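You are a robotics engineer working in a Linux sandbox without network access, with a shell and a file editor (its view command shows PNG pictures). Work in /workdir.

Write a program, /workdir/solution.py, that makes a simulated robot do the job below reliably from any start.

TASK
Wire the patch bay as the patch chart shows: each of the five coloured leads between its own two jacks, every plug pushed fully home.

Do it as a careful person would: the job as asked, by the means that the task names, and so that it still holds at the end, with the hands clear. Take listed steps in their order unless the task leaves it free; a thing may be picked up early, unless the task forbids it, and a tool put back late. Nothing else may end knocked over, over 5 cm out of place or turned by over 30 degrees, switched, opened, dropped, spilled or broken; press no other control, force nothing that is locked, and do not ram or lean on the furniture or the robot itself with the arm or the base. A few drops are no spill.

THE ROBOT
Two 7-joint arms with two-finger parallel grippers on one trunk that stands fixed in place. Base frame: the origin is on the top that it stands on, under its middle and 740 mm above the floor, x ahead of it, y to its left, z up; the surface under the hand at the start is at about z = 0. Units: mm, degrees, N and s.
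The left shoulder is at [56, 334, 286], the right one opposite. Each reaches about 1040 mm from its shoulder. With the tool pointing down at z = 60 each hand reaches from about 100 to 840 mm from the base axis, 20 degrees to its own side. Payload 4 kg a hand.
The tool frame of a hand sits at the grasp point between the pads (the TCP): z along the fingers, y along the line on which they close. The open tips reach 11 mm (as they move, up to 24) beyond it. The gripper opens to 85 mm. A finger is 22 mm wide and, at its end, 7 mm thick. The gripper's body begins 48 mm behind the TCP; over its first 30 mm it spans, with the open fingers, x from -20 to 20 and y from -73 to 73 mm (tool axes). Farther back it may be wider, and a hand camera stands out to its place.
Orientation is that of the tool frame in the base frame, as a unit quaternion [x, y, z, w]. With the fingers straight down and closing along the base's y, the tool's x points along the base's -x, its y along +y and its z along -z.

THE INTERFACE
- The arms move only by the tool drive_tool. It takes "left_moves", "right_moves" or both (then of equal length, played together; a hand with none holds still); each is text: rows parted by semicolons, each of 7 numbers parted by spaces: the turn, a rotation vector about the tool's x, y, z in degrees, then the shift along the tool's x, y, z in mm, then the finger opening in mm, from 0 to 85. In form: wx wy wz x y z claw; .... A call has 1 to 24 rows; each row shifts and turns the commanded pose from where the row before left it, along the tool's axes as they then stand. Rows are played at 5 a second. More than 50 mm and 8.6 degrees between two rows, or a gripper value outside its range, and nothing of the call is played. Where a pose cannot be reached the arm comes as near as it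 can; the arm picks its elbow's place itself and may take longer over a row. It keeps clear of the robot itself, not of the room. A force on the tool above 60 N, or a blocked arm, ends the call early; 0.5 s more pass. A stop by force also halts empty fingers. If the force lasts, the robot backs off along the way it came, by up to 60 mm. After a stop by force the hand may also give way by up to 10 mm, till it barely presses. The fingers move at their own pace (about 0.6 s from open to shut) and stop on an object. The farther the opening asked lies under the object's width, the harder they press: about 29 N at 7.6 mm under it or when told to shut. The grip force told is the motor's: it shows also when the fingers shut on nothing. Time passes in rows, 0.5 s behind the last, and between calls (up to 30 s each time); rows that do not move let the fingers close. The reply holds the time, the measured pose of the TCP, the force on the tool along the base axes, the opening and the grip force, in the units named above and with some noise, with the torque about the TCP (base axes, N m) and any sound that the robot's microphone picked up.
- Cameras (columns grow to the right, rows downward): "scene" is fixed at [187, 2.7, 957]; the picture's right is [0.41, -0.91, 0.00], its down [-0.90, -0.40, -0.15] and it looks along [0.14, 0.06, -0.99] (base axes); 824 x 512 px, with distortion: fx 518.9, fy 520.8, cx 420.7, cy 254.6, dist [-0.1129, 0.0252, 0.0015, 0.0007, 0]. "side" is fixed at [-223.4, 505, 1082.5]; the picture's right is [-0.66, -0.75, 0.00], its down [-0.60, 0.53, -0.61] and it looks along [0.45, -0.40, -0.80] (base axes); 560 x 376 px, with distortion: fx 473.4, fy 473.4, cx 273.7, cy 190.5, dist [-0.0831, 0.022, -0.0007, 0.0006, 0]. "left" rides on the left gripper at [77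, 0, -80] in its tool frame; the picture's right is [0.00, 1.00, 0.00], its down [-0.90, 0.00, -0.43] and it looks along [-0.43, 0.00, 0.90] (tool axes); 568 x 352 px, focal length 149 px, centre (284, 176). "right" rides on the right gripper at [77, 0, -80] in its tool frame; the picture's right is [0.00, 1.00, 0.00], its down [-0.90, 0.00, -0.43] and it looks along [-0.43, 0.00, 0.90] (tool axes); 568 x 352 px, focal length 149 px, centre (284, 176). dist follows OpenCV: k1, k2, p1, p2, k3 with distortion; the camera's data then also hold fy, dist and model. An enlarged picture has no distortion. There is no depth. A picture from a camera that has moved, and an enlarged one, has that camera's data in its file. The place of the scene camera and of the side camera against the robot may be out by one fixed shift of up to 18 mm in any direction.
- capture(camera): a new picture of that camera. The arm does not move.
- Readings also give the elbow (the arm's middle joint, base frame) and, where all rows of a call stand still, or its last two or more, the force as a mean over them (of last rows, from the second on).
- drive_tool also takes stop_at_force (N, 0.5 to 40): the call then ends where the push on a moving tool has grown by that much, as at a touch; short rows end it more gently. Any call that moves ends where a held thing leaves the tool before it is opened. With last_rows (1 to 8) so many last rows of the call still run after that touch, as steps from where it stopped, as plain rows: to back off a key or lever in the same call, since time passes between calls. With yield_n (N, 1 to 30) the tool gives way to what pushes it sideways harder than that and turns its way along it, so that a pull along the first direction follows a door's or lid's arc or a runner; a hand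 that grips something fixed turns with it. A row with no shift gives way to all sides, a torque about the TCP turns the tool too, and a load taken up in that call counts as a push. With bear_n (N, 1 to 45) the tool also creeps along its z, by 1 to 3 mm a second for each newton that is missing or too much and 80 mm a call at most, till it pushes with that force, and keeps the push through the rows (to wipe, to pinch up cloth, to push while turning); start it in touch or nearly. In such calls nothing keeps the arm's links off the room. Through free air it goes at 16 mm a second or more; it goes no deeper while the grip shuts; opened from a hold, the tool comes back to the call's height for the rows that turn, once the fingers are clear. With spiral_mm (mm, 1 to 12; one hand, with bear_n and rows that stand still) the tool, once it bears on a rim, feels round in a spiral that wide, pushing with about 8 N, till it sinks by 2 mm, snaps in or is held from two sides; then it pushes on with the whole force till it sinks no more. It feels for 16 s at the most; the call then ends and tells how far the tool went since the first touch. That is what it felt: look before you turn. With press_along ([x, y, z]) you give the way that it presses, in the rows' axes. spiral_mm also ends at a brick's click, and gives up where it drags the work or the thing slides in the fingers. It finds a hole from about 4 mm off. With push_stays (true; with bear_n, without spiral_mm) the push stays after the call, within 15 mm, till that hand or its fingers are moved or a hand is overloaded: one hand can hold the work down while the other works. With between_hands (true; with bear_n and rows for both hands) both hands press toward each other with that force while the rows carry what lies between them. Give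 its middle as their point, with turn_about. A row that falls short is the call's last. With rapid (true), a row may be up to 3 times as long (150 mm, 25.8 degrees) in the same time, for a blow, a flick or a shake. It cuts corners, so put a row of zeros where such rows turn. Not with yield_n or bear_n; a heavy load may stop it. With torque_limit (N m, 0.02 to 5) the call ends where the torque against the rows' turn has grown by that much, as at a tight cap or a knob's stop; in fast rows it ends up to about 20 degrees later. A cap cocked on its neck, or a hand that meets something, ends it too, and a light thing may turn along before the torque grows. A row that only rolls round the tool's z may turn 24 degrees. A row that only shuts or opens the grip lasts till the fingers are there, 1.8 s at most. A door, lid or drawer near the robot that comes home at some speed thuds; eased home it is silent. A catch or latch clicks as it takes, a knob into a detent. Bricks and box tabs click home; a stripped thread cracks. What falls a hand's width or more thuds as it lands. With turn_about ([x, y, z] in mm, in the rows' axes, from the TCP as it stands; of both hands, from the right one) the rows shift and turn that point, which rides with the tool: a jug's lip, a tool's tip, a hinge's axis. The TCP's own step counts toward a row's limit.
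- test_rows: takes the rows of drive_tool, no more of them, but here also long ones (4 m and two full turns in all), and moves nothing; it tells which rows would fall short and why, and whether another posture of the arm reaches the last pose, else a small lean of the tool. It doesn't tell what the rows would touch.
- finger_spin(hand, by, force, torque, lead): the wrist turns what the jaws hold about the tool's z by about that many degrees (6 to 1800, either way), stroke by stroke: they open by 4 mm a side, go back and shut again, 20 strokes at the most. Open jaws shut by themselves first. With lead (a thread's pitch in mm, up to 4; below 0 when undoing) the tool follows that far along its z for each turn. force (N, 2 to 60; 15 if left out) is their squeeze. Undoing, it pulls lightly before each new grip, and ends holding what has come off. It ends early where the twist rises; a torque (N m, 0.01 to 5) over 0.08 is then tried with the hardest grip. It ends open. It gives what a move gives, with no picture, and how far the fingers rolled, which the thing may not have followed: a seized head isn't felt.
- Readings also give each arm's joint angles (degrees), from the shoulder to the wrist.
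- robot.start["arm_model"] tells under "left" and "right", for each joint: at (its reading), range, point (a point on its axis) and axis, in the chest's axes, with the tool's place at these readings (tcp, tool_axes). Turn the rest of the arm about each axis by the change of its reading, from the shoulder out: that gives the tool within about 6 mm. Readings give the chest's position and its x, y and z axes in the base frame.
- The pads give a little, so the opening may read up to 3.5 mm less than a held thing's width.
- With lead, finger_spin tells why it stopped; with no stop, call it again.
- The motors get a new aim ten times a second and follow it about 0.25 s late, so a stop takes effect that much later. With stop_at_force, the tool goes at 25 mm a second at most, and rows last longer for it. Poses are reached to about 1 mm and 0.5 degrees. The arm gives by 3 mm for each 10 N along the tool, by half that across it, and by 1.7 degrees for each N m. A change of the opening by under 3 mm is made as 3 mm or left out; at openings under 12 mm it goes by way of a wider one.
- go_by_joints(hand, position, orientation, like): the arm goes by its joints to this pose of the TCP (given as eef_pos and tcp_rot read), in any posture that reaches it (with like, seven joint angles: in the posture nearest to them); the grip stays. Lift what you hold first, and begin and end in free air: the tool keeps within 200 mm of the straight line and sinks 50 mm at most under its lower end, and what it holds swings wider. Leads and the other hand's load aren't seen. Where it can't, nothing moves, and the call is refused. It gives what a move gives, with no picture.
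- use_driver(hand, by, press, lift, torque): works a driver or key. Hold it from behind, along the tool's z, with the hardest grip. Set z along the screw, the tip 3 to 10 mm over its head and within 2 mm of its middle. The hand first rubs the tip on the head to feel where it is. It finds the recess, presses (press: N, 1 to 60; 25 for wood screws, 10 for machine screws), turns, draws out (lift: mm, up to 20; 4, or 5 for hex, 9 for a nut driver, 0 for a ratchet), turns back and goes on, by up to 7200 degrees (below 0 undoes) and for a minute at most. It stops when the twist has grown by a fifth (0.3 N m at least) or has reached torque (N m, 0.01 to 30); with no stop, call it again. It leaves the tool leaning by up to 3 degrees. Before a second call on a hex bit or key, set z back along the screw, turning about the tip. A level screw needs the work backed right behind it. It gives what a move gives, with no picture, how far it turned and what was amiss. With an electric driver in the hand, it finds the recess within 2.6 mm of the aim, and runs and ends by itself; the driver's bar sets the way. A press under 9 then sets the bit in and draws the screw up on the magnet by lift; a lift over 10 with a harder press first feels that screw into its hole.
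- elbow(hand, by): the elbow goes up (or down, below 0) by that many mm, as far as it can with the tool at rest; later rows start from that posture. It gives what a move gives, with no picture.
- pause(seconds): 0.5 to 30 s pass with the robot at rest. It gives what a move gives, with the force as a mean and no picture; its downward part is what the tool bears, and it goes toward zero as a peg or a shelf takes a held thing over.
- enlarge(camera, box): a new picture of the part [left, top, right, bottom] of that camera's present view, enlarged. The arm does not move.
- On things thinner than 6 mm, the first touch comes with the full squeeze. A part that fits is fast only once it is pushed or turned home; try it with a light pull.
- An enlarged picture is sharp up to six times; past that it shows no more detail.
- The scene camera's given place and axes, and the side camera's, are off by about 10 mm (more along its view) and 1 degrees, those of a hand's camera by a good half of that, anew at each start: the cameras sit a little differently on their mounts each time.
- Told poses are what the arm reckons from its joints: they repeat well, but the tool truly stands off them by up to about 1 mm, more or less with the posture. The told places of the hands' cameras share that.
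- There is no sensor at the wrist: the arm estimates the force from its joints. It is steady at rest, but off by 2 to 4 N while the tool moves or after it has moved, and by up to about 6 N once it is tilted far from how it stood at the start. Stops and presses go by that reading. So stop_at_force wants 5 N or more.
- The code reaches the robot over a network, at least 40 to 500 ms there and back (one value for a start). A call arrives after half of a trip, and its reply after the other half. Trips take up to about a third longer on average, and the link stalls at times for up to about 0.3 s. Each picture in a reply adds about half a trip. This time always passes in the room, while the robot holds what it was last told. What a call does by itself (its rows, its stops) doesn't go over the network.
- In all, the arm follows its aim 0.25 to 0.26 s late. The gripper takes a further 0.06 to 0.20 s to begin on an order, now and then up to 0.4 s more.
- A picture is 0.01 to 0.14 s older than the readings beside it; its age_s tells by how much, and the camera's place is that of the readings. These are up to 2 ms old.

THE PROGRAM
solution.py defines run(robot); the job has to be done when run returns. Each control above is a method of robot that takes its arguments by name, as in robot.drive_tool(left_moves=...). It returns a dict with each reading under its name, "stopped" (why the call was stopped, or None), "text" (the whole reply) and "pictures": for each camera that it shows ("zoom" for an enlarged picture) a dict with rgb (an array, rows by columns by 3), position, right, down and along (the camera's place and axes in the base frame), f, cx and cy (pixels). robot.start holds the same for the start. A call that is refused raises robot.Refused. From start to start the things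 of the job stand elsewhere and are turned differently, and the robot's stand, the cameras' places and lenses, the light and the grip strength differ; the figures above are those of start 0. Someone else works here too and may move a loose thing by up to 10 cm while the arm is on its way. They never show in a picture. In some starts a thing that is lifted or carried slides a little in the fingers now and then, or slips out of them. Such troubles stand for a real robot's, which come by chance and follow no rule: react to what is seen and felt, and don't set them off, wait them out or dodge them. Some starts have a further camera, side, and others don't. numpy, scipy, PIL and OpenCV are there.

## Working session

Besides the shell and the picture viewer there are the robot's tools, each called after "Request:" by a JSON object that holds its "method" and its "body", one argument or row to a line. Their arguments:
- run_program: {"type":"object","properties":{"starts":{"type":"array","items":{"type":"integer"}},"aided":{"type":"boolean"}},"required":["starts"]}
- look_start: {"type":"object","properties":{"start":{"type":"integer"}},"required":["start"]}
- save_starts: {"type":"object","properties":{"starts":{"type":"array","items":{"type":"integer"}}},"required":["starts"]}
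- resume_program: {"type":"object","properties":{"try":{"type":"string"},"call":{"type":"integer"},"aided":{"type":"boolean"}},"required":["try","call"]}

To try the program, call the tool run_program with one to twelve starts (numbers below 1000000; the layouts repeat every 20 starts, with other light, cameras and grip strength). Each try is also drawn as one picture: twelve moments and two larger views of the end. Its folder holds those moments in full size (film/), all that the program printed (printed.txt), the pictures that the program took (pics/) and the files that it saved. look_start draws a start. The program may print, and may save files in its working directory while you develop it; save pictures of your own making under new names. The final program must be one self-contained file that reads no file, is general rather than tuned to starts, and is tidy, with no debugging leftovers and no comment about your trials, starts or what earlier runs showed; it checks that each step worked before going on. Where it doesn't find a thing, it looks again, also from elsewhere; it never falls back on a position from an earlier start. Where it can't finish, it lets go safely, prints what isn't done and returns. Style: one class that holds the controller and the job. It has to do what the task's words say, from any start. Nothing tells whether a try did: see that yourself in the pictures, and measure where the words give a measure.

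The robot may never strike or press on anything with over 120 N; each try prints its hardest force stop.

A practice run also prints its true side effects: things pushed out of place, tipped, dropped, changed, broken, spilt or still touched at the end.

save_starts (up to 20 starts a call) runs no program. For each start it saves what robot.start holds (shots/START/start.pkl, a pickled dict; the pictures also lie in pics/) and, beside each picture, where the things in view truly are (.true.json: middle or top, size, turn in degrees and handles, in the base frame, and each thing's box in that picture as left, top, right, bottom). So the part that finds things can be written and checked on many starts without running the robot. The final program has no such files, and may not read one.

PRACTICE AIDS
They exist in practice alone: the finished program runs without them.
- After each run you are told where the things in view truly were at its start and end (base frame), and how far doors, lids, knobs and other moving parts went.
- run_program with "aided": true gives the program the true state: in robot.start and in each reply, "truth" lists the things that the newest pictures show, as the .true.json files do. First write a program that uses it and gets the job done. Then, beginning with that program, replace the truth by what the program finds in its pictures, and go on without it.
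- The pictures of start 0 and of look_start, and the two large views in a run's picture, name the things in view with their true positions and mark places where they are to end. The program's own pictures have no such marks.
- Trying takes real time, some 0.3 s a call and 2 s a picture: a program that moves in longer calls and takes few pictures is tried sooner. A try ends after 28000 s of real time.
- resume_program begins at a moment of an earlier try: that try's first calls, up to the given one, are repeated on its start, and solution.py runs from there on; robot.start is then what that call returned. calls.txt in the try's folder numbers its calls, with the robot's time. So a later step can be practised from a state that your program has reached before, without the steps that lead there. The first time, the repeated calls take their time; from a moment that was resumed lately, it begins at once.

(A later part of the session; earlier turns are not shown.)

```bash
cd /workdir && cat src/e_plugs.py
```

```text
    # ------------------------------------------------------------ the plugs

    @staticmethod
    def tint_map(picture, colour):
        """For each pixel, how much it has a lead's colour and how dark it is."""
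        red, blue, light = log_hue(cv2.GaussianBlur(picture["rgb"], (0, 0), 0.7), picture["cast"])
        usual = np.percentile(light, 60)
        hue = np.array(HUES[colour])
        if colour == "white":
            tint = ramp(np.hypot(red - hue[0], blue - hue[1]), 0.24, 0.1) * ramp(light, usual - 0.45, usual - 0.1)
        else:
            along = (red * hue[0] + blue * hue[1]) / np.hypot(*hue)
            tint = ramp(along / np.hypot(*hue), 0.4, 0.68) * ramp(along / (np.hypot(red, blue) + 1e-6), 0.8, 0.92)
        return np.dstack([tint, ramp(light, usual - 0.25, usual - 0.8)]).astype(np.float32)

    @staticmethod
    def plug_score(picture, tints, plugs):
        """How well each of a batch of plug poses fits a picture: about 1 for a true one, 0 for none."""
        middle, axis = plugs[:, :3], pin_way(plugs)
        sight = unit(middle - picture["position"])
        across = unit(np.cross(axis, sight) + 1e-9)
        away, lengthwise = np.cross(across, axis), np.cross(sight, across)
        facing = np.sign(np.sum(axis * sight, 1))[:, None]
        frame = np.stack([axis, across, -facing * away, lengthwise], 1)

        def side(sign, margins):
            return [(t, sign * (BARREL_RADIUS + m), 0, 0) for t in (-15, -9, -3, 3, 9, 15) for m in margins]

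        def ends(margins):
            return [(t * BARREL_HALF, s * 5.0, t * 4.9, t * m) for t in (-1, 1) for s in (-1, 1) for m in margins]

        def mean_at(spots):
            return sample(picture, tints, middle[:, None] + np.array(spots, float) @ frame).mean(1)

        inner, outer = (-0.6, -2.0, -5.0), (0.6, 2.0, 4.5)
        inside, beyond = mean_at(side(-1, inner) + side(1, inner) + 2 * ends(inner)), mean_at(ends(outer))
        beside = np.sort([mean_at(side(sign, outer))[:, 0] for sign in (-1, 1)], 0)     # its twin may lie on one side
        boot, pin = (mean_at([(t * end, 0, 0, 0) for t in (21, 23, 25)]) for end in (-1, 1))
        return inside[:, 0] - 0.5 * beyond[:, 0] - [0.4, 0.1] @ beside + 0.2 * (boot[:, 1] - pin[:, 1])

    @staticmethod
    def edge_map(picture, blur):
        """For each pixel, the products of the colour gradients, taken against the light round it: xx, xy and yy."""
        light = np.square(picture["rgb"].astype(np.float32) + 8)
        image, gain = cv2.GaussianBlur(light, (0, 0), blur), cv2.GaussianBlur(light, (0, 0), blur + 3) ** -0.75
        gx, gy = (cv2.Scharr(image, -1, *order) * gain * (blur / 128) for order in ((1, 0), (0, 1)))
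        return np.dstack([(gx * gx).sum(2), (gx * gy).sum(2), (gy * gy).sum(2)])

    @staticmethod
    def edge_score(picture, edges, plugs):
        """How strong the edges are along the outline of each of a batch of plug poses."""
        middle, axis = plugs[:, None, :3], pin_way(plugs)[:, None]
        t, aside, off, weights, slope = OUTLINE.T
        centres = middle + t[:, None] * axis
        sight = unit(centres - picture["position"])
        across = unit(np.cross(axis, sight) + 1e-9)
        away = np.cross(across, axis)
        side = np.where(OUTLINE_KIND == 1, -np.sign(t * np.sum(axis * sight, -1)), -1.0)
        points = centres + aside[:, None] * across + (side * off)[..., None] * away
        tangents = np.where(OUTLINE_KIND[:, None] == 0, axis + slope[:, None] * across, unit(
            off[:, None] * across - (side * aside)[..., None] * away))
        x, y = np.moveaxis(unit(project(picture, points + tangents) - project(picture, points) + 1e-9), -1, 0)
        xx, xy, yy = np.moveaxis(sample(picture, edges, points, cv2.INTER_CUBIC), -1, 0)
        normal = np.sqrt(np.maximum(y * y * xx - 2 * x * y * xy + x * x * yy, 0))
        along = np.sqrt(np.maximum(x * x * xx + 2 * x * y * xy + y * y * yy, 0))
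        return np.log1p(np.maximum(normal - 0.7 * along, 0) / 0.25) @ weights / weights.sum()

    def floor_under(self, points):
        return BAY_TOP * np.all(np.abs(self.in_bay(points)[..., :2]) < BAY_HALF, -1)

    def barrel_rays(self, picture, tints):
        """Rays from the camera to the blobs of a colour that are as thick as a barrel."""
        barrel = picture["f"] * 2 * BARREL_RADIUS / picture["position"][2]
        blobs = cv2.GaussianBlur(tints[..., 0], (0, 0), barrel / 2.2) - cv2.GaussianBlur(tints[..., 0], (0, 0), 2 * barrel)
        size = int(1.5 * barrel) | 1
        rows, cols = np.nonzero((blobs == cv2.dilate(blobs, np.ones((size, size)))) & (blobs > 0.27))
        best = np.argsort(-blobs[rows, cols])[:12]
        rays = ray_of(picture, np.column_stack([cols[best], rows[best]]))
        return rays[rays[:, 2] < -0.2]

    def plug_scorer(self, pictures, colour):
        """A function that scores plug poses in these pictures: by colour, or by blurred or sharp edges too."""
        tints = [self.tint_map(picture, colour) for picture in pictures]
        for picture in pictures:
            if "edges" not in picture:
                picture["edges"] = [self.edge_map(picture, blur) for blur in (2.2, 1.0)]

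        def score(plugs, sharpness=None):
            fits = [self.plug_score(picture, tint, plugs) for picture, tint in zip(pictures, tints)]
            fit = (np.mean(fits, 0) + np.min(fits, 0)) / 2
            if sharpness is None:
                return fit
            edges = [self.edge_score(picture, picture["edges"][sharpness], plugs) for picture in pictures]
            return np.mean(edges, 0) + (1.0, 0.4)[sharpness] * fit

        return score, tints

    def find_plugs(self, pictures, colour):
        """The plugs of a colour that a pair of pictures shows, each with its score, the plainest first."""
        fit_of, tints = self.plug_scorer(pictures, colour)

        def score(plugs, sharpness=None):
            ends = plug_points(plugs, (-BARREL_HALF, BARREL_HALF, PIN_TIP - 3))
            sunk = np.maximum([4.0, 4.0, 0.0] + self.floor_under(ends) * [1, 1, 0] - ends[..., 2], 0).max(1)
            return fit_of(plugs, sharpness) - 0.02 * sunk

        def polish(start):
            rough, _ = self.search(lambda plugs: score(plugs, 0), start, [1.5, 1.5, 2.5, 4, 9], rounds=6, count=100)
            return self.search(lambda plugs: score(plugs, 1), rough, [0.5, 0.5, 1, 1, 3], rounds=9, count=100)

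        def rough_fit(origin, ray):
            """The best fit on or right beside a ray that is none of the plugs known so far."""
            trials = np.column_stack([origin + np.outer((heights - origin[2]) / ray[2], ray), headings, rises])
            flat = trials[(heights == heights[0]) & (rises == 0)]
            trials = np.vstack([trials, *(flat + [x, y, 0, 0, 0] for x, y, _ in grid((12, 12), 4).reshape(-1, 3))])
            for plug in known:
                trials = trials[np.linalg.norm(np.cross(trials[:, :3] - origin, unit(plug[:3] - origin)), axis=1) > 11]
            scores = score(trials) - 0.001 * np.abs(trials[:, 4]) if len(trials) else np.zeros(1)
            best = (None, 0.0)
            for _ in range(4):
                if scores.max() > 0.35 and best[1] < 0.8:
                    start = trials[np.argmax(scores)]
                    best = max(best, self.search(score, start, [3, 3, 3, 8, 10], rounds=6, count=80), key=lambda pair: pair[1])
                    scores[np.abs(wrap(trials[:, 3] - start[3])) < 45] = 0.0
            return best

        def is_new(plug):
            return self.room_distance(plug[:3]) > -2 and all(
                to_segment(plug_points(plug, (-8, 0, 8)), *plug_points(other, (-45, BARREL_HALF))).min() > 10 for other in known)

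        heights, headings, rises = (x.ravel() for x in np.meshgrid(
            np.r_[7.0, 14:130:8], np.arange(0, 360, 20.0), [0, -30, 30, -60, -85]))
        known = [self.seated_plug(jack) for jack in self.seated]
        found = []
        for picture, tint in zip(pictures, tints):
            for ray in self.barrel_rays(picture, tint):
                for _ in range(2):
                    plug, fit = rough_fit(picture["position"], ray)
                    if fit < 0.6 or not is_new(plug):
                        break
                    tilts = (0, -25, -50, -75) if plug[2] > 18 else (0,)
                    plug, edges = max((polish(np.r_[plug[:3], plug[3] + turn, tilt]) for turn in (0, 180) for tilt in tilts),
                                      key=lambda pair: pair[1])
                    if is_new(plug):
                        known.append(plug)
                        found.append((plug, fit_of(plug[None])[0], edges))
        return sorted(found, key=lambda each: -each[1])

    @staticmethod
    def spot_map(picture, image, place, radius):
        """For each pixel of an image, how much it stands out as part of a spot of about this radius at a place."""
        size = radius * picture["f"] / ((place - picture["position"]) @ picture["along"])
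        disc = cv2.getStructuringElement(cv2.MORPH_ELLIPSE, (int(4 * size) | 1,) * 2)
        return cv2.morphologyEx(cv2.GaussianBlur(image, (0, 0), size / 2.5), cv2.MORPH_TOPHAT, disc)

    def find_hanging(self, pictures, colour, near, reach, least):
        """The plug that a pair of pictures shows hanging pin down within reach of a place; or None.

        It is sought round the spots that both pictures show as dark as its boot or of its barrel's colour.
        """
        fit_of, tints = self.plug_scorer(pictures, colour)
        boots = [self.spot_map(picture, -log_grey(picture), near, 3.8) for picture in pictures]
        barrels = [self.spot_map(picture, tint[..., 0], near, BARREL_RADIUS + 2) for picture, tint in zip(pictures, tints)]

        def in_both(images, points):
            return np.min([sample(picture, image, points) for picture, image in zip(pictures, images)], 0)

        def posed(trials):
            """Plug poses for places and tilts toward x and y."""
            return np.column_stack([trials[:, :3], heading_of(trials[:, 3:]), np.hypot(*trials[:, 3:].T) - 90])

        def score(trials, sharpness):
            dark = in_both(boots, plug_points(posed(trials), [BOOT_MIDDLE]))[:, 0]
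            return (fit_of(posed(trials), sharpness) + np.interp(dark, (0.1, 0.6, 1.4), (0.0, 0.3, 0.5))
                    - ramp(np.hypot(*trials[:, 3:].T), 45, 75))

        def polish(start):
            rough, _ = self.search(lambda trials: score(trials, 0), start, [2, 2, 3, 5, 5], rounds=6, count=100)
            return max((self.search(lambda trials: score(trials, 1), each, [0.7, 0.7, 0.7, 2, 2], rounds=9, count=100)
                        for each in (start, rough)), key=lambda pair: pair[1])

        tilted = np.pad(grid((49, 49), 7).reshape(-1, 3)[:, :2], ((0, 0), (3, 0)))
        space = near + grid((reach, reach), 3).reshape(-1, 1, 3) + np.outer(np.arange(-0.7 * reach, reach, 3), UP)
        starts = []
        for images, along, count in ((boots, BOOT_MIDDLE, 50), (barrels, 0.0, 30)):
            spots, marks = (space - along * UP).reshape(-1, 3), in_both(images, space - along * UP).ravel()
            for _ in range(count):
                spots, marks = spots[marks > 0.15], marks[marks > 0.15]
                if len(spots):
                    spot = spots[np.argmax(marks)]
                    trials = np.column_stack([spot - along * pin_way(posed(tilted)), tilted[:, 3:]])
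                    starts += [self.search(lambda trials: score(trials, 1), trials[np.argmax(score(trials, sharpness))],
                                           [1.5, 1.5, 1.5, 4, 4], rounds=2, count=40) for sharpness in (0, 1)]
                    marks[np.linalg.norm(spots - spot, axis=1) < 7] = 0.0
        found = [polish(start) for start, _ in sorted(starts, key=lambda pair: -pair[1])[:8]]
        best, plainness = max(found, key=lambda pair: pair[1], default=(np.r_[near, 0, 0], 0.0))
        self.last_hang = (posed(best[None])[0], fit_of(posed(best[None]))[0], plainness, sorted(e for _, e in found))
        return posed(best[None])[0] if plainness > least else None

    def seated_plug(self, jack):
        return np.r_[self.on_bay(JACKS[jack]) + UP * (BARREL_HALF + self.proud.get(jack, 0.0)), 0.0, -90.0]

    def loose_ones(self):
        return [plug for plugs in self.loose.values() for plug in plugs]

    def open_jacks(self, colour):
        return [jack for jack in self.wiring[colour] if jack not in self.seated]

    def loose_plugs(self, pictures, colour):
        """The plugs of a colour that show plainly in a pair of pictures and are not seated."""
        plugs = [plug for plug, fit, edges in self.find_plugs(pictures, colour) if fit > 0.68 and fit + edges > 2.03]
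        return [self.settled(plug, pictures) for plug in plugs[:len(self.open_jacks(colour))]]

    def settled(self, plug, pictures):
        """A plug that seems near the surface under it, moved along the line of sight to rest on that surface."""
        ends = plug_points(plug, (-BARREL_HALF, BARREL_HALF, PIN_TIP - 2))
        thickness = np.array([BARREL_RADIUS, BARREL_RADIUS, 0]) * np.cos(np.radians(plug[4])) + [0, 0, 2.5]
        gap = np.min(ends[:, 2] - thickness - self.floor_under(ends))
        sight = plug[:3] - np.mean([picture["position"] for picture in pictures], 0)
        if gap > np.linalg.norm(sight) / 70:
            return plug
        return np.r_[plug[:3] - gap * sight / min(sight[2], -0.5 * np.linalg.norm(sight)), plug[3:]]

    def take_pair(self, hand, route, target, radius):
        """Pictures of a target from each of two stances, or None if the hand doesn't get there."""
        pictures = []
        for stance in route:
            if not self.move(hand, [stance]):
                return None
            pictures.append(self.photograph(hand, target, radius))
        return pictures

    def note_plugs(self, pictures, colours):
        """Brings what is known of the loose plugs of these colours up to date from a pair of pictures."""
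        def in_view(plug):
            pixels = np.array([project(picture, plug[:3]) / picture["rgb"].shape[1::-1] for picture in pictures])
            return np.all((pixels > 0.08) & (pixels < 0.92))

        for colour in colours:
            seen = self.loose_plugs(pictures, colour)
            unseen = [old for old in self.loose[colour]
                      if not in_view(old) and all(np.linalg.norm(old[:3] - new[:3]) > 15 for new in seen)]
            self.loose[colour] = (seen + unseen)[:len(self.open_jacks(colour))]
            self.desk += [plug[:2] for plug in seen if plug[2] < 10]

    def cord_spots(self, pictures, colour, middle):
        """Places round a middle where a pair of pictures shows a cord lying on the desk, each with its heading."""
        tints = [self.tint_map(picture, colour)[..., 0] for picture in pictures]

        def tint_at(points):
            return np.min([sample(picture, tint, points) for picture, tint in zip(pictures, tints)], 0)

        points = grid((200, 200), 1.5) + np.r_[middle[:2], CORD_RADIUS]
        points = points[(tint_at(points) > 0.4) & (self.room_distance(points) > 12)]
        for plug in self.loose_ones():
            points = points[to_segment(points, *plug_points(plug, (BOOT_END, PIN_TIP))) > 14]
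        points = points[::1 + len(points) // 2000]
        if not len(points):
            return []
        headings = np.arange(0.0, 180.0, 15.0)
        strips = np.array([[along, aside, 0.0] for aside in (0, -6, 6) for along in range(-15, 16, 3)])
        strips = (strips @ turned(headings).transpose(0, 2, 1)).reshape(-1, 3)
        means = tint_at(points[:, None] + strips).reshape(len(points), len(headings), 3, -1).mean(-1)
        fits, spots = means[..., 0] - means[..., 1:].max(-1), []
        for k in np.argsort(-fits.max(1)):
            if fits[k].max() > 0.45 and all(np.linalg.norm(points[k] - spot[:3]) > 15 for spot in spots):
                spots.append(np.r_[points[k], headings[np.argmax(fits[k])]])
        return spots

    def survey(self, spot, variety=0.0):
        """Looks down on a spot of the desk and notes the bay and the loose leads; False if no hand can."""
        target = np.r_[spot[:2], 0.0]
        first = self.active if abs(spot[1]) < 330 else HANDS[int(spot[1] < 0)]
        for hand in (first, other_than(first)):
            options = [dict(view, cost=view["cost"] + variety * self.random.random())
                       for view in self.views_of(hand, target, 360.0, sweep=90.0)]
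            if hand != self.active and self.choose(hand, options):
                self.take_turn(hand)
            plan = hand == self.active and self.choose(hand, options)
            pictures = plan and self.begin(plan) and self.take_pair(hand, plan["route"], target, 190.0)
            if pictures:
                if not self.track_bay(pictures[1], least=0.33):
                    self.look_for_bay(hand)
                colours = [colour for colour in self.wiring if self.open_jacks(colour)]
                self.note_plugs(pictures, colours)
                for colour in colours:
                    spots = self.cord_spots(pictures, colour, target)
                    self.cords[colour] = spots if len(spots) > 2 else self.cords[colour]
                return True
        return False

    def search_desk(self, colours, count, enough, variety=0.0):
        """Surveys so many spots at most, until enough of the loose plugs of each of these colours are known.

        The spots lie round the bay first and then all over what the arms can reach.
        """
        spots = list(self.on_bay(np.array([[x, y, -BAY_TOP] for x, y in (
            (225, -40), (-225, -40), (40, 130), (0, -150), (0, 0), (-190, 110), (230, 110), (-180, -170), (180, -170))], float)))
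        wider = grid((375, 750), 125).reshape(-1, 3) + [250.0, 0.0, 0.0]
        for spot in sorted(wider[self.chart_distance(wider) > 40], key=lambda spot: np.linalg.norm(spot[:2] - self.bay[:2])):
            if all(np.linalg.norm(spot - other) > 200 for other in spots):
                spots.append(spot)
        for spot in spots[:count]:
            if all(len(self.loose[colour]) >= enough for colour in colours):
                return
            self.survey(spot, variety=variety)

    def rise_of(self, views, jack):
        """How far a jack's plug stands proud in these views of the bay, and how plainly it shows at all."""
        rises = np.arange(-3.0, PIN_LENGTH - 1)
        fits = [self.plug_score(picture, self.tint_map(picture, self.seated[jack]),
                                np.array([[*places[jack] + (BARREL_HALF + rise) * UP, 0.0, -90.0] for rise in rises]))
                for picture, places in views]
        fit = np.cbrt(np.mean(np.maximum(fits, 0) ** 3, 0))
        return rises[np.argmax(fit + 0.04 * (rises == 0))], fit.max()

    def measure_hold(self, hand, hold):
        """How the plug sits in the fingers now, if it was last known to sit in this hold; None if it doesn't show."""
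        place, axes = self.tool(hand)
        picture = self.photograph(hand, place + np.array([held_point(hold, t) for t in (-26, 46)]) @ axes.T, 16.0)
        edges = [self.edge_map(picture, blur) for blur in (2.2, 1.0)]
        contact = held_point(hold, -AHEAD)

        def score(holds, sharpness):
            ways = hold_way(holds)
            way = ways @ axes.T
            plugs = np.column_stack([place + holds[:, :3] @ axes.T, heading_of(way), np.degrees(np.arcsin(way[:, 2]))])
            moved = held_point(holds, -AHEAD) - contact
            along = np.sum(moved * ways, 1)
            changes = np.column_stack([np.linalg.norm((moved - along[:, None] * ways)[:, ::2], axis=1) / 0.8, along / 2.5,
                                       moved[:, 1] / 1.0, (holds[:, 3:] - hold[3:]) / 2.0])
            return self.edge_score(picture, edges[sharpness], plugs) - 0.025 * np.log1p(changes ** 2 / 3).sum(1)

        def moved_by(turn, slide):
            start = hold + [0, 0, 0, turn, 0]
            start[:3] = contact + (AHEAD + slide) * hold_way(start)
            return start

        def polish(start):
            return self.search(lambda holds: score(holds, 1), start, [0.7, 0.3, 0.7, 2, 0.7], rounds=10, count=120)

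        starts = [moved_by(turn, slide) for turn in (-26, -13, 0, 13, 26, 40) for slide in (-6, -2, 2, 7, 12)]
        rough = [self.search(lambda holds: score(holds, 0), start, [1.5, 0.6, 1.5, 4, 1.5], rounds=4, count=64) for start in starts]
        rough.sort(key=lambda pair: -pair[1])
        found, fit = max((polish(start) for start, _ in rough[:6]), key=lambda pair: pair[1])
        sight = unit(found[:3] - CAMERA_AT)
        found, fit = max([(found, fit)] + [polish(found + np.r_[deeper * sight, turn, 0])
                                           for deeper, turn in ((-6, 0), (-3, 0), (3, 0), (6, 0), (-2, -5), (2, 5))],
                         key=lambda pair: pair[1])
        self.last_hold = (found, 0, fit)
        return found if fit > 1.08 or (fit > 0.8 and np.linalg.norm((found - hold) / [6, 3, 6, 14, 6]) < 1) else None
```

```bash
cd /workdir && cat src/f_plan.py; cat x8.py; cat lg.sh; cat t_z.py
```

```text
    # ------------------------------------------------------------ grasps

    @staticmethod
    def grasp_stance(plug, hold, roll=0.0):
        """The stances that take plugs in a hold, rolled about the plug's axis from right above it."""
        way, held = pin_way(plug), hold_way(hold)
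        across, roll = np.cross(UP, level(plug[..., 3])), np.radians(roll)[..., None]
        down = np.cos(roll) * np.cross(across, way) + np.sin(roll) * across
        held_down = unit(np.array([-held[2], 0, held[0]]))
        axes = (np.stack([np.broadcast_to(way, down.shape), down, np.cross(way, down)], -1)
                @ np.array([held, held_down, np.cross(held, held_down)]))
        return stance_of(plug[..., :3] - axes @ held_point(hold), axes)

    def grasps(self, hand, plug, angle, margin=2.0):
        """The grasps of a plug at an angle that have room, each as deep as the things round it allow."""
        tips = np.array([[x, y, PAD_END] for x in (-PAD_HALF, PAD_HALF) for y in (-GAP / 2 - 7, GAP / 2 + 7)])
        others = [other for other in self.loose_ones() if np.linalg.norm(other[:3] - plug[:3]) > 10]
        rolls, found = np.arange(-180.0, 180.0, 4.0), {}
        for depth in np.arange(3.0, 8.1, 0.5):
            hold = hold_for(angle, depth)
            stances = self.grasp_stance(plug, hold, rolls)
            axes = axes_of(stances)
            corners = stances[:, None, :3] + tips @ axes.transpose(0, 2, 1)
            fits = np.flatnonzero(np.all(corners[..., 2] > self.floor_under(corners) + 0.7, 1)
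                                  & (axes[:, 2, 2] < -0.3) & (np.abs(stances[:, 4]) < 45))
            rooms = self.hand_clearance(hand, stances[fits, :3], axes[fits])
            balls = stances[fits, None, :3] + HAND_BALLS[:, :3] @ axes[fits].transpose(0, 2, 1)
            crowds = np.full(len(fits), 20.0)
            for other in others:
                apart = to_segment(balls, *plug_points(other, (BOOT_END, PIN_TIP - 5))) - HAND_BALLS[:, 3]
                crowds = np.minimum(crowds, apart.min(1) - BARREL_RADIUS)
            costs = (1.5 * ramp(rooms, 8, 0) + 2 * ramp(crowds, 3, -5) + max(6 - depth, 0) / 2 - depth / 50
                     + np.abs(stances[fits, 4]) / 30 + self.loop_cost(stances[fits]) + 2.5 * self.setback_cost(stances[fits]))
            for k, room, crowd, cost in zip(fits, rooms, crowds, costs):
                if room > margin and crowd > -4 and (k not in found or cost < found[k]["cost"]):
                    found[k] = {"stance": stances[k], "hold": hold, "roll": rolls[k], "cost": cost}
        return sorted(found.values(), key=lambda grasp: grasp["cost"])

    def best_grasps(self, hand, plug, angle, count):
        """A few reachable grasps that differ plainly in their roll, each with the route down to it."""
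        kept = []
        for grasp in self.reachable(hand, self.grasps(hand, plug, angle)):
            if len(kept) < count and all(abs(wrap(grasp["roll"] - other["roll"])) > 20 for other in kept):
                route = self.approach(hand, grasp["stance"])
                kept += [dict(grasp, route=route)] if route else []
        return kept

    def approach(self, hand, stance):
        """The stances from the two for a last look at a plug down to its grasp; None if there is no room."""
        for rise in (0.0, 30.0, 60.0):
            looks = side_steps(shifted(drawn_back(stance, 95 + rise), rise * UP), 50.0)
            route = [*looks, backed(stance, 40 + rise), stance]
            if self.route_clearance(hand, looks) > 8 and self.route_clearance(hand, route) >= 0:
                return route
        return None

    def cord_entry(self, plug):
        """Where in the bay's frame a plug's cord, run on straight, first comes near its edge; and whether it goes under."""
        cord = self.in_bay(plug_points(plug, np.arange(BOOT_END, -170.0, -5.0)))[:, :2]
        edge = np.clip(cord, -BAY_HALF, BAY_HALF)
        gaps = np.linalg.norm(cord - edge, axis=1)
        return edge[np.argmin(gaps + 0.3 * np.arange(len(cord)))], gaps.min() < 3

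    def picks(self, hand, plugs):
        """Options that take one of a lead's plugs from where it rests.

        A cord that runs under the bay may be round a foot, and then comes free only by its outer end.
        """
        entries = [self.cord_entry(plug) for plug in plugs]
        outermost = max((abs(entry[0]) for entry, _ in entries), default=0.0)
        return [{"plug": plug, "grasp": grasp, "route": [*grasp["route"], shifted(grasp["stance"], 120 * UP)],
                 "cost": cost + grasp["cost"] + 5 * (under and abs(entry[0]) < outermost > BAY_HALF[0] - 25)}
                for (plug, (entry, under)), (angle, cost) in product(zip(plugs, entries), GRASP_ANGLES)
                for grasp in self.best_grasps(hand, plug, angle, 4)]

    def cord_picks(self, hand, spots):
        """Options that pinch a cord off the desk at one of these places."""
        options = []
        for spot, turn, slant in product(spots, (0, 180, -20, 20, 160, 200), (0.0, -20.0, 20.0)):
            stance = stance_with(np.array([-np.sign(slant) * PAD_HALF, 0, PAD_END]), spot[:3] * [1, 1, 0], spot[3] + turn, slant)
            options.append({"route": [shifted(stance, 120 * UP), shifted(stance, 15 * UP), stance],
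                            "cost": abs(slant) / 10 + (turn % 180 > 0) + 2 * self.setback_cost(stance[None])[0]
                            + self.loop_cost(stance[None])[0] + ramp(self.route_clearance(hand, [stance]), 15, 0)})
        return options

    @staticmethod
    def catch_route(stance, far):
        """The stances from the two for a look at a hanging plug, from so far, to the one that takes it."""
        return [*side_steps(drawn_back(stance, far), 80.0), drawn_back(stance, 50), stance]

    def catch_ways(self, plug, planned):
        """Options that take a hanging plug much as in a planned stance; the pads right what they meet askew."""
        options = []
        for turn, (angle, _), most in product((0, -20, 20, -40, 40), CATCH_ANGLES, (8, 20, 45)):
            x, y, z = pin_way(plug) @ turned(planned[3] + turn)
            slant, lean = np.degrees([np.arcsin(x), np.arctan2(y, -z)])
            hold, taken = hold_for(angle, CATCH_DEPTH), np.clip(lean, -most, most)
            stance = stance_with(held_point(hold), plug[:3], planned[3] + turn, slant - angle, taken)
            cost = abs(angle + planned[5]) / 5 + abs(turn) / 30 + abs(taken) / 40 + ((lean - taken) / 18) ** 2
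            if abs(lean - taken) < 25 and abs(lean) > most - 25:
                options.append({"route": self.catch_route(stance, 100), "hold": hold, "cost": cost})
        return options

    # ------------------------------------------------------------ ways for a held plug

    def insertions(self, hand, jack, hold, margin=0.0):
        """The ways to stand a held plug in a jack that leave the hand room: its stance at home, and a cost."""
        tip, home = held_point(hold, PIN_TIP), self.on_bay(JACKS[jack]) - UP * PIN_LENGTH
        headings = np.arange(0.0, 360.0, 15.0)
        stances = np.array([stance_with(tip, home, self.bay[2] + heading, -hold[3], hold[4]) for heading in headings])
        rooms = self.hand_clearance(hand, stances[:, :3], axes_of(stances))
        costs = (2 * ramp(rooms, 7, 0) + 3 * ramp(np.abs(wrap(stances[:, 3] - OWN_SIDE[hand])), 45, 150)
                 + self.loop_cost(stances) + self.setback_cost(stances))
        for other in self.seated:
            x, y, _ = np.moveaxis((JACKS[other] - JACKS[jack]) @ turned(headings), -1, 0)
            costs += 3 * ramp(np.abs(y), 26, 14) * ramp(x, 85, 45) * (x > 0)      # over the cord of a neighbour
        costs += 4 * any(to_segment(self.on_bay(JACKS[jack]), *plug_points(other, (BOOT_END, PIN_TIP))) < 18
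                         for other in self.loose_ones())
        return [{"jack": jack, "hold": hold, "stance": stance, "cost": cost}
                for stance, cost, room in zip(stances, costs, rooms) if room >= margin]

    def homes(self, hand, colour, hold, margin=0.0, extra=0.0):
        """The insertions of a held plug in its lead's jacks that the arm can reach, with their cost as the second."""
        ways = []
        for jack, twin in (self.wiring[colour], self.wiring[colour][::-1]):
            self.seated[twin] = colour
            costs = {way["stance"][3]: way["cost"] for way in self.insertions(hand, jack, hold, margin)}
            del self.seated[twin]
            ways += [dict(way, beside_twin=costs.get(way["stance"][3], np.inf))
                     for way in self.insertions(hand, jack, hold, margin)]
        return [dict(way, **{price: way[price] + way["strain"] + extra for price in ("cost", "beside_twin")})
                for way in self.reachable(hand, ways)]

    def catch_homes(self, hand, colour):
        """The same for a plug that is yet to be caught, at the usual angle or a steeper one."""
        return [way for angle, cost in CATCH_ANGLES[:2]
                for way in self.homes(hand, colour, hold_for(angle, CATCH_DEPTH), 2.0, cost)]

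    @staticmethod
    def over(home):
        """The stance in which a plug is held right over the jack that it is home in at this one."""
        return shifted(home, UP * (PIN_LENGTH + HOVER))

    @staticmethod
    def windings(stance, heading):
        """A stance once for each sensible way of turning to it from a heading."""
        turns = [turn for turn in wrap(stance[3] - heading) + np.array([-360, 0, 360]) if abs(turn) < 240]
        return [np.r_[stance[:3], heading + turn, stance[4:]] for turn in turns]

    @staticmethod
    def hanger(spot, heading, slant, hold):
        """The stance in which a held plug's twin hangs at a spot."""
        return np.r_[spot + turned(heading) @ (HANG + HANG_PER_TILT * (slant + hold[3])), heading, 0.0, slant]

    def onward(self, stance, home):
        """The stances that take a held plug from one to over its jack, keeping its height, and then home."""
        return [raised(self.over(home), stance[2]), home]

    def pairings(self, first, homes):
        """Ways for one hand to seat its plug while the other, leaning away on its own side, waits with the twin.

        Each has for both hands a stance to begin from and an insertion.
        """
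        second, side, found = other_than(first), 1 if first == "right" else -1, []
        for way, heading in product(homes[first], side * np.arange(15.0, 181.0, 27.5)):
            home, apart = way["stance"], level(heading) - level(way["stance"][3])
            rest = [(then["beside_twin"] + abs(wrap(then["stance"][3] - heading)) / 90, then)
                    for then in homes[second] if then["jack"] != way["jack"] and then["beside_twin"] < np.inf]
            if rest and np.linalg.norm(apart) > 1.5 and side * apart[1] > 0.5:
                cost, then = min(rest, key=lambda pair: pair[0])
                spot, hold = self.on_bay(JACKS[way["jack"]]) * [1, 1, 0] + WAIT_AWAY * level(heading), then["hold"]
                last = np.r_[then["stance"][:3], heading + wrap(then["stance"][3] - heading), then["stance"][4:]]
                found += [{"first": first, "ways": {first: way, second: dict(then, stance=last)},
                           "begins": {first: raised(self.over(home), height + 20),
                                      second: stance_with(held_point(hold), spot + height * UP, heading, -min(hold[3], 45))},
                           "cost": way["cost"] + cost + (2 - side * apart[1]) / 2} for height in (165.0, 205.0, 245.0)]
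        return found

    def showings(self, hand, colour, hold):
        """Options that hold a lead up so that the other hand can catch its free plug and each can go to its jack.

        If this hand's hold doesn't do for a jack, it has to let go and catch its plug anew.
        """
        other, pairs, options = other_than(hand), [], []
        anew = [dict(way, cost=way["cost"] + 5, beside_twin=np.inf, anew=True) for way in self.catch_homes(hand, colour)]
        homes = {hand: anew + (self.homes(hand, colour, hold) if firm(hold) else []), other: self.catch_homes(other, colour)}
        for pair in self.pairings(hand, homes) + self.pairings(other, homes):
            begin, stance = pair["begins"][hand], pair["begins"][other]
            spot = stance[:3] + axes_of(stance) @ held_point(pair["ways"][other]["hold"])
            cost = (pair["cost"] + (pair["first"] == other) + 2 * self.setback_cost(stance[None])[0]
                    + sum(ramp(to_segment(stance[:3] - 65 * UP, *loop), 70, 20)
                          + ramp(to_segment(begin[:3] - 65 * UP, *loop), 70, 20) / 2 for loop in self.loops()))
            pairs.append(dict(pair, spot=spot, stance=stance, cost=cost))
        for who in HANDS:
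            pairs = [dict(pair, cost=pair["cost"] + pair["strain"] / 2)
                     for pair in self.reachable(who, pairs, lambda pair: pair["begins"][who])]
        for pair, (turn, slant, cost) in product(sorted(pairs, key=lambda pair: pair["cost"])[:500], HANGERS):
            begin, way = pair["begins"][hand], pair["ways"][hand]
            options.append(dict(pair, cost=pair["cost"] + cost, route=[
                self.hanger(pair["spot"], begin[3] + turn, slant, hold), begin,
                *([] if "anew" in way else self.onward(begin, way["stance"]))]))
        return [dict(option, cost=option["cost"] + option["strain"] / 2)
                for option in self.reachable(hand, options, lambda option: option["route"][0])]

    def catches(self, hand, colour, showing):
        """Options that look at the plug which the other hand lets hang, take it and can go on to its jack."""
        planned, meant, options = showing["stance"][3], showing["ways"][hand], []
        price = "cost" if hand == showing["first"] else "beside_twin"
        homes = [way for way in self.homes(hand, colour, meant["hold"], 2.0)
                 if way["jack"] == meant["jack"] and way[price] < meant[price] + 1.5]
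        for turn in (0, -20, 20, -40, 40):
            stance = stance_with(held_point(meant["hold"]), showing["spot"], planned + turn, -meant["hold"][3])
            cost = abs(turn) / 20 + self.setback_cost(stance[None])[0]
            options += [{"route": self.catch_route(stance, 150), "later": self.onward(stance, home),
                         "cost": cost + way[price] + abs(home[3] - stance[3]) / 60}
                        for way in homes for home in self.windings(way["stance"], planned)]
        return options

    def rehearse(self, hand, colour):
        """Whether both hands could do their parts if this one had picked up the lead."""
        active, self.active = self.active, other_than(hand)
        showing = self.choose(hand, self.showings(hand, colour, hold_for(50.0)))
        self.active = hand
        catch = showing and self.choose(other_than(hand), self.catches(other_than(hand), colour, showing))
        self.active = active
        return bool(catch)

    def wiring_order(self):
        """The order of the leads in which those before leave the hands the most room for each.

        Each step is rated by the stances at its jacks, and those of the best order are then rehearsed.
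        """
        def steps_of(order):
            return [(colour, frozenset(order[:count])) for count, colour in enumerate(order)]

        def suppose(done):
            self.seated = {jack: colour for colour in done for jack in self.wiring[colour]}

        costs, rehearsed = {}, set()
        for colour, done in {step for order in permutations(self.wiring) for step in steps_of(order)}:
            suppose(done)
            homes = {hand: self.catch_homes(hand, colour) for hand in HANDS}
            pairs = self.pairings("left", homes) + self.pairings("right", homes)
            costs[colour, done] = min((pair["cost"] for pair in pairs), default=20.0) ** 1.5
        for _ in range(25):
            order = min(permutations(self.wiring), key=lambda order: sum(map(costs.get, steps_of(order))))
            doubts = [step for step in steps_of(order) if step not in rehearsed]
            if not doubts:
                break
            colour, done = step = max(doubts, key=costs.get)
            suppose(done)
            costs[step] += 10 * sum(not self.rehearse(hand, colour) for hand in HANDS) ** 2
            rehearsed.add(step)
        suppose(())
        self.last_costs = costs
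        return order


def run(robot):
    J = resumed(robot, "036_start57", 269)
    J.openings = {"left": GAP, "right": GAP}; J.places = 7
    def todo():
        for k in range(3):
            if not J.is_wired("yellow"): J.wire("yellow", 0.0)
    finish(J, todo)
#!/bin/sh
for r in runs/$1*; do echo "== $r"; grep -vE "   hang  off|   caught angle|  show [a-z]* first.*[^D]$|   push \[|survey (left|right) \[[^]]*\]  [a-z ]|  pick (left|right)|refused after|calib" $r/printed.txt | cut -c1-${2:-200}; done
from dev import *
name,col=sys.argv[1:3]; L=runlog(name); last=None
for p in L['pics']:
    T=[(t['centre'],t.get('tilt')) for t in p['truth'] or [] if t['name']==(col+' plug' if col!='bay' else 'patch bay')]
    if col=='bay': T=[(t['centre'],t.get('turn'),t.get('tilt')) for t in p['truth'] or [] if t['name']=='patch bay']
    else: T=sorted(t for t in T if 55<t[0][2]<90)
    if T and T!=last and (last is None or any(t not in last for t in T)): print(p['call'],T); last=T
```

```bash
cd /workdir && cp -r src src_bak_0040 && cat runs/041_start77/printed.txt | cut -c1-260 | sed -n 8,36p; sed -n 88,112p runs/041_start77/calls.txt | cut -c1-200; grep -n "PUSH FAILED\|push " runs/041_start73/printed.txt | cut -c1-330
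```

```text
[59 t215 r882]  show right first right {'r': (3, 30, 55, ''), 'l': (8, 135, 45, '')} cost 0.5 heads 30/157 z 165 slant -45  
[66 t228 r918]   hang  off [-2.8 16.   8.3] tilt 3 fit 0.75 edges 2.01 [1.78, 2.0, 2.01, 2.01, 2.01, 2.01, 2.01, 2.01] true tilt 3 err [-1.6  1.7 -1.7]
[70 t237 r936]   hang  off [ 2.4 -0.7  1. ] tilt 3 fit 0.80 edges 2.21 [1.67, 2.21, 2.21, 2.21, 2.21, 2.21, 2.21, 2.21] true tilt 3 err [ 0.7  1.  -0.7]
[72 t247 r944]   caught angle 45.0 head 157 [ -1.6 -47. ]
[82 t261 r974]   push [[-0.8, 14.5, 5.5, -0.0, -0.6]] 3 head 30 [ 1.4 -1.  -0.4 -0.4 -0.8] 1.27 tilt 0.7 true 1 dcentre [ 2.3 -0.2  0.1]
[94 t290 r1013]   push [[-0.3, 13.5, 2.2, 0.2, 0.6]] 8 head 135 [ 0.3 -0.7  0.  -1.3 -0.6] 1.50 tilt 1.2 true 1 dcentre [ 0.8 -1.1  0.3]
    !! call 108 heard: pop
[108 t317 r1075]   LET GO HELD [(100, 24, 145, 'stop'), (101, 24, 170, 'stop'), (102, 24, 170, 'stop'), (103, 24, 170, 'stop'), (104, 24, 171, 'stop'), (105, 24, 174, 'stop'), (106, 24, 175, 'stop'), (107, 24, 169, 'stop'), (108, 24, 262, '')]
[112 t324 r1087]   BAY True [ 46.9  94.3 -13.6] 0.60
[124 t366 r1133] inspect 3:14/0.13 8:7/0.88 STRUCK {3} {8: np.float64(7.0)}
[124 t366 r1133] WIRE green
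[124 t366 r1133]   PULL 8
[127 t376 r1147]  pick right cost 0.6 angle 45.0 roll 64.0 head 37 
    !! call 133 heard: pop
[135 t406 r1214]  show right first right {'r': (3, 30, 45, ''), 'l': (8, 165, 45, '')} cost 0.3 heads 30/172 z 165 slant -45  
[144 t424 r1259]   hang  off [-72.6  18.5  28.2] tilt 18 fit 0.69 edges 2.22 [2.21, 2.22, 2.22, 2.22, 2.22, 2.22, 2.22, 2.22] true tilt 17 err [-10.4   1.9  -3.3]
[148 t436 r1292]   hang  off [ 9.3 -8.   3.5] tilt 15 fit 0.78 edges 1.95 [1.84, 1.95, 1.95, 1.95, 1.95, 1.95, 1.95, 1.95] true tilt 16 err [ 2.4 -0.5  1.1]
[152 t447 r1328]   hang  off [-1.8  0.2 -0.8] tilt 14 fit 0.80 edges 2.32 [2.32, 2.32, 2.32, 2.32, 2.32, 2.32, 2.32, 2.32] true tilt 15 err [ 1.5 -0.3  0.3]
[154 t460 r1349]   caught angle 55.0 head -168 [ -0.6 -39.6]
[165 t477 r1389]   push [[1.1, 14.7, 2.0, 0.1, -0.2], [-2.1, 15.0, 1.4, 0.3, 0.2]] 3 head 30 [-1.3 -0.7  0.2  0.8  0.1] 1.23 tilt 1.0 true 1 dcentre [ 2.7 -0.1  0.3]
[182 t521 r1486]   push [[-1.1, 10.9, 1.2, -0.0, -0.0]] 8 head -45 [-1.3  1.1  2.8  4.8 -0.5] 1.19 tilt 1.4 true 1 dcentre [0.1 1.  1.2]
[184 t530 r1496] WIRE blue
[184 t530 r1502]  pick left cost 0.2 angle 45.0 roll 0.0 head -57 
[197 t578 r1572]  show left first left {'l': (7, -180, 45, ''), 'r': (2, 90, 35, '')} cost 3.0 heads -180/32 z 245 slant -45 swing 
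[204 t594 r1621]   hang  off [ -0.6 -22.6  11.2] tilt 4 fit 0.97 edges 2.19 [2.19, 2.19, 2.19, 2.19, 2.19, 2.19, 2.19, 2.19] true tilt 3 err [ 0.4 -0.2 -1.8]
[208 t606 r1652]   hang  off [ 0.   0.1 -0.2] tilt 4 fit 1.00 edges 2.25 [2.25, 2.25, 2.25, 2.25, 2.25, 2.25, 2.25, 2.25] true tilt 3 err [ 0.4 -0.2 -2. ]
[210 t619 r1659]   caught angle 35.0 head 32 [  2.6 -32.7]
[220 t635 r1695]   push [[-1.1, 10.9, 1.7, -0.0, 0.1]] 7 head -180 [ 0.5 -0.5  0.8  2.  -0.8] 1.27 tilt 1.9 true 2 dcentre [ 0.7 -0.3  0.2]
[230 t663 r1739]   push [[0.7, 12.2, 0.7, -0.3, -0.3]] 2 head 90 [ 0.6 -0.  -0.8  0.4 -0.4] 1.34 tilt 0.2 true 0 dcentre [1.6 0.5 1.3]
88 281.4 s drive_tool
89 281.6 s enlarge
90 282.6 s enlarge
91 284.8 s drive_tool
92 286.8 s drive_tool
93 289.1 s drive_tool
94 289.9 s drive_tool
95 291.6 s drive_tool
96 296.1 s drive_tool
97 299.2 s drive_tool
98 300.4 s drive_tool
99 302.4 s drive_tool
100 303.7 s drive_tool
101 307.4 s drive_tool
102 308.6 s drive_tool
103 310.0 s drive_tool
104 311.2 s drive_tool
105 312.6 s drive_tool
106 313.9 s drive_tool
107 315.6 s drive_tool
108 317.2 s drive_tool
109 323.2 s drive_tool
110 324.1 s drive_tool
111 324.2 s enlarge
112 324.5 s enlarge
12:[81 t261 r1001]   push [[-0.4, 10.7, 1.3, -0.2, 0.4]] 10 head -150 [-0.7 -0.6 -0.5  0.3  0.1] 1.35 tilt 0.3 true 0 dcentre [0.1 0.2 0.5]
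13:[97 t293 r1055]   PUSH FAILED [[9.6, 21.4, 8.5, 0.2, -0.2], [3.4, 16.4, 3.6, 1.2, -0.9], [2.9, 19.7, 3.1, 0.6, -0.3], [2.1, 21.4, 3.6, 0.5, -0.3]] 0 head 30 [ 0.4 -0.5 -0.3  0.5  0.2] 1.44 tilt 0.7 true 1 dcentre [ 0.1 -1.4  0.4]
14:[112 t319 r1112]   PUSH FAILED [[9.6, 20.2, 6.3, 0.1, -0.2], [8.7, 22.3, 6.7, 0.9, -0.6], [2.6, 18.1, 2.6, 0.9, -0.7], [2.3, 20.6, 2.3, 0.4, -0.2]] 0 head 30 [ 0.5 -0.3 -0.7  2.2  0.3] 1.40 tilt 2.2 true 1 dcentre [ 0.4 -1.2  0.8]
15:[128 t348 r1181]   PUSH FAILED [[3.5, 12.6, 2.7, -0.6, 0.1], [3.2, 15.9, 3.6, -0.2, -0.5], [2.5, 19.3, 5.0, 0.0, -0.6], [2.4, 22.7, 4.9, 0.3, -0.9]] 0 head 60 [-0.7 -0.3 -0.4  2.4 -0.4] 1.19 tilt 2.7 true 2 dcentre [-0.2 -0.   2. ]
16:[140 t372 r1231]   push [[1.7, 12.2, 2.1, -0.2, -0.2], [-0.3, 13.4, 3.5, 0.1, -0.4]] 0 head 60 [-0.3 -0.6 -1.3  2.2 -0.1] 1.29 tilt 2.5 true 3 dcentre [ 0.5 -1.1  0. ]
23:[179 t490 r1458]   push [[-0.3, 12.3, 0.8, -0.3, 0.0]] 1 head -105 [-1.1 -0.2 -0.8  1.6  0.2] 1.66 tilt 1.6 true 3 dcentre [-0.6  0.3 -0.5]
24:[189 t518 r1503]   push [[-0.1, 11.6, 3.0, -0.2, 0.4]] 11 head 45 [ 1.1 -0.3 -0.6 -0.9 -0.3] 1.62 tilt 1.1 true 1 dcentre [ 0.4 -0.4  0.3]
31:[234 t667 r1770]   push [[1.5, 12.9, 3.3, -0.1, -0.0], [-0.7, 13.3, 3.3, 0.3, -0.5]] 3 head 60 [ 0.3  0.1  0.2 -0.6 -0.1] 1.44 tilt 0.9 true 1 dcentre [ 0.4  0.2 -0.2]
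32:[246 t694 r1808]   push [[-0.7, 11.7, 2.5, 0.1, -0.1]] 8 head -135 [ 0.1 -0.6 -0.1  1.8  0.2] 1.57 tilt 1.8 true 2 dcentre [ 0.4 -0.7 -0.3]
55:[362 t1046 r2358]   push [[-0.5, 12.4, 2.1, 0.2, 0.1]] 7 head -135 [-0.2 -0.5  0.3  0.4 -0.4] 1.58 tilt 0.2 true 0 dcentre [ 0.2 -0.1 -0.6]
56:[381 t1083 r2477]   PUSH FAILED [[6.1, 18.5, 5.2, -0.1, 0.3], [2.8, 18.0, 3.3, 0.3, -0.9], [0.7, 18.4, 3.2, 0.1, -0.6], [-1.2, 19.8, 3.1, 0.1, -0.6]] 2 head 90 [ 2.1  0.9 -1.8 -0.6  0.1] 1.44 tilt 0.4 true 0 dcentre [ 0.5 -0.  -0. ]
70:[432 t1222 r2718]   push [[-0.4, 11.3, 1.6, 0.1, -0.1]] 7 head -135 [ 1.  -0.4 -0.1  0.7 -0.1] 1.46 tilt 1.0 true 0 dcentre [-0.  -0.6 -0.8]
71:[444 t1250 r2783]   push [[3.2, 13.1, 1.5, 0.0, -0.2], [1.2, 15.7, 3.6, 0.2, -0.2], [-0.7, 16.8, 1.8, 0.3, -0.6]] 2 head 90 [ 0.2  0.2  0.4 -0.5 -0.5] 1.45 tilt 0.5 true 1 dcentre [1.  0.2 0.6]
87:[530 t1474 r3192]   push [[-0.2, 14.7, 2.3, 0.2, -0.0]] 6 head -120 [ 0.8 -0.5 -1.   0.8  0.4] 1.50 tilt 0.9 true 1 dcentre [ 0.1  0.  -0.8]
88:[540 t1499 r3233]   push [[-0.0, 9.5, 1.8, -0.2, 0.2]] 5 head 45 [-1.  -0.1 -0.4 -1.  -0.1] 1.51 tilt 1.2 true 1 dcentre [ 0.2 -0.4 -0. ]
```

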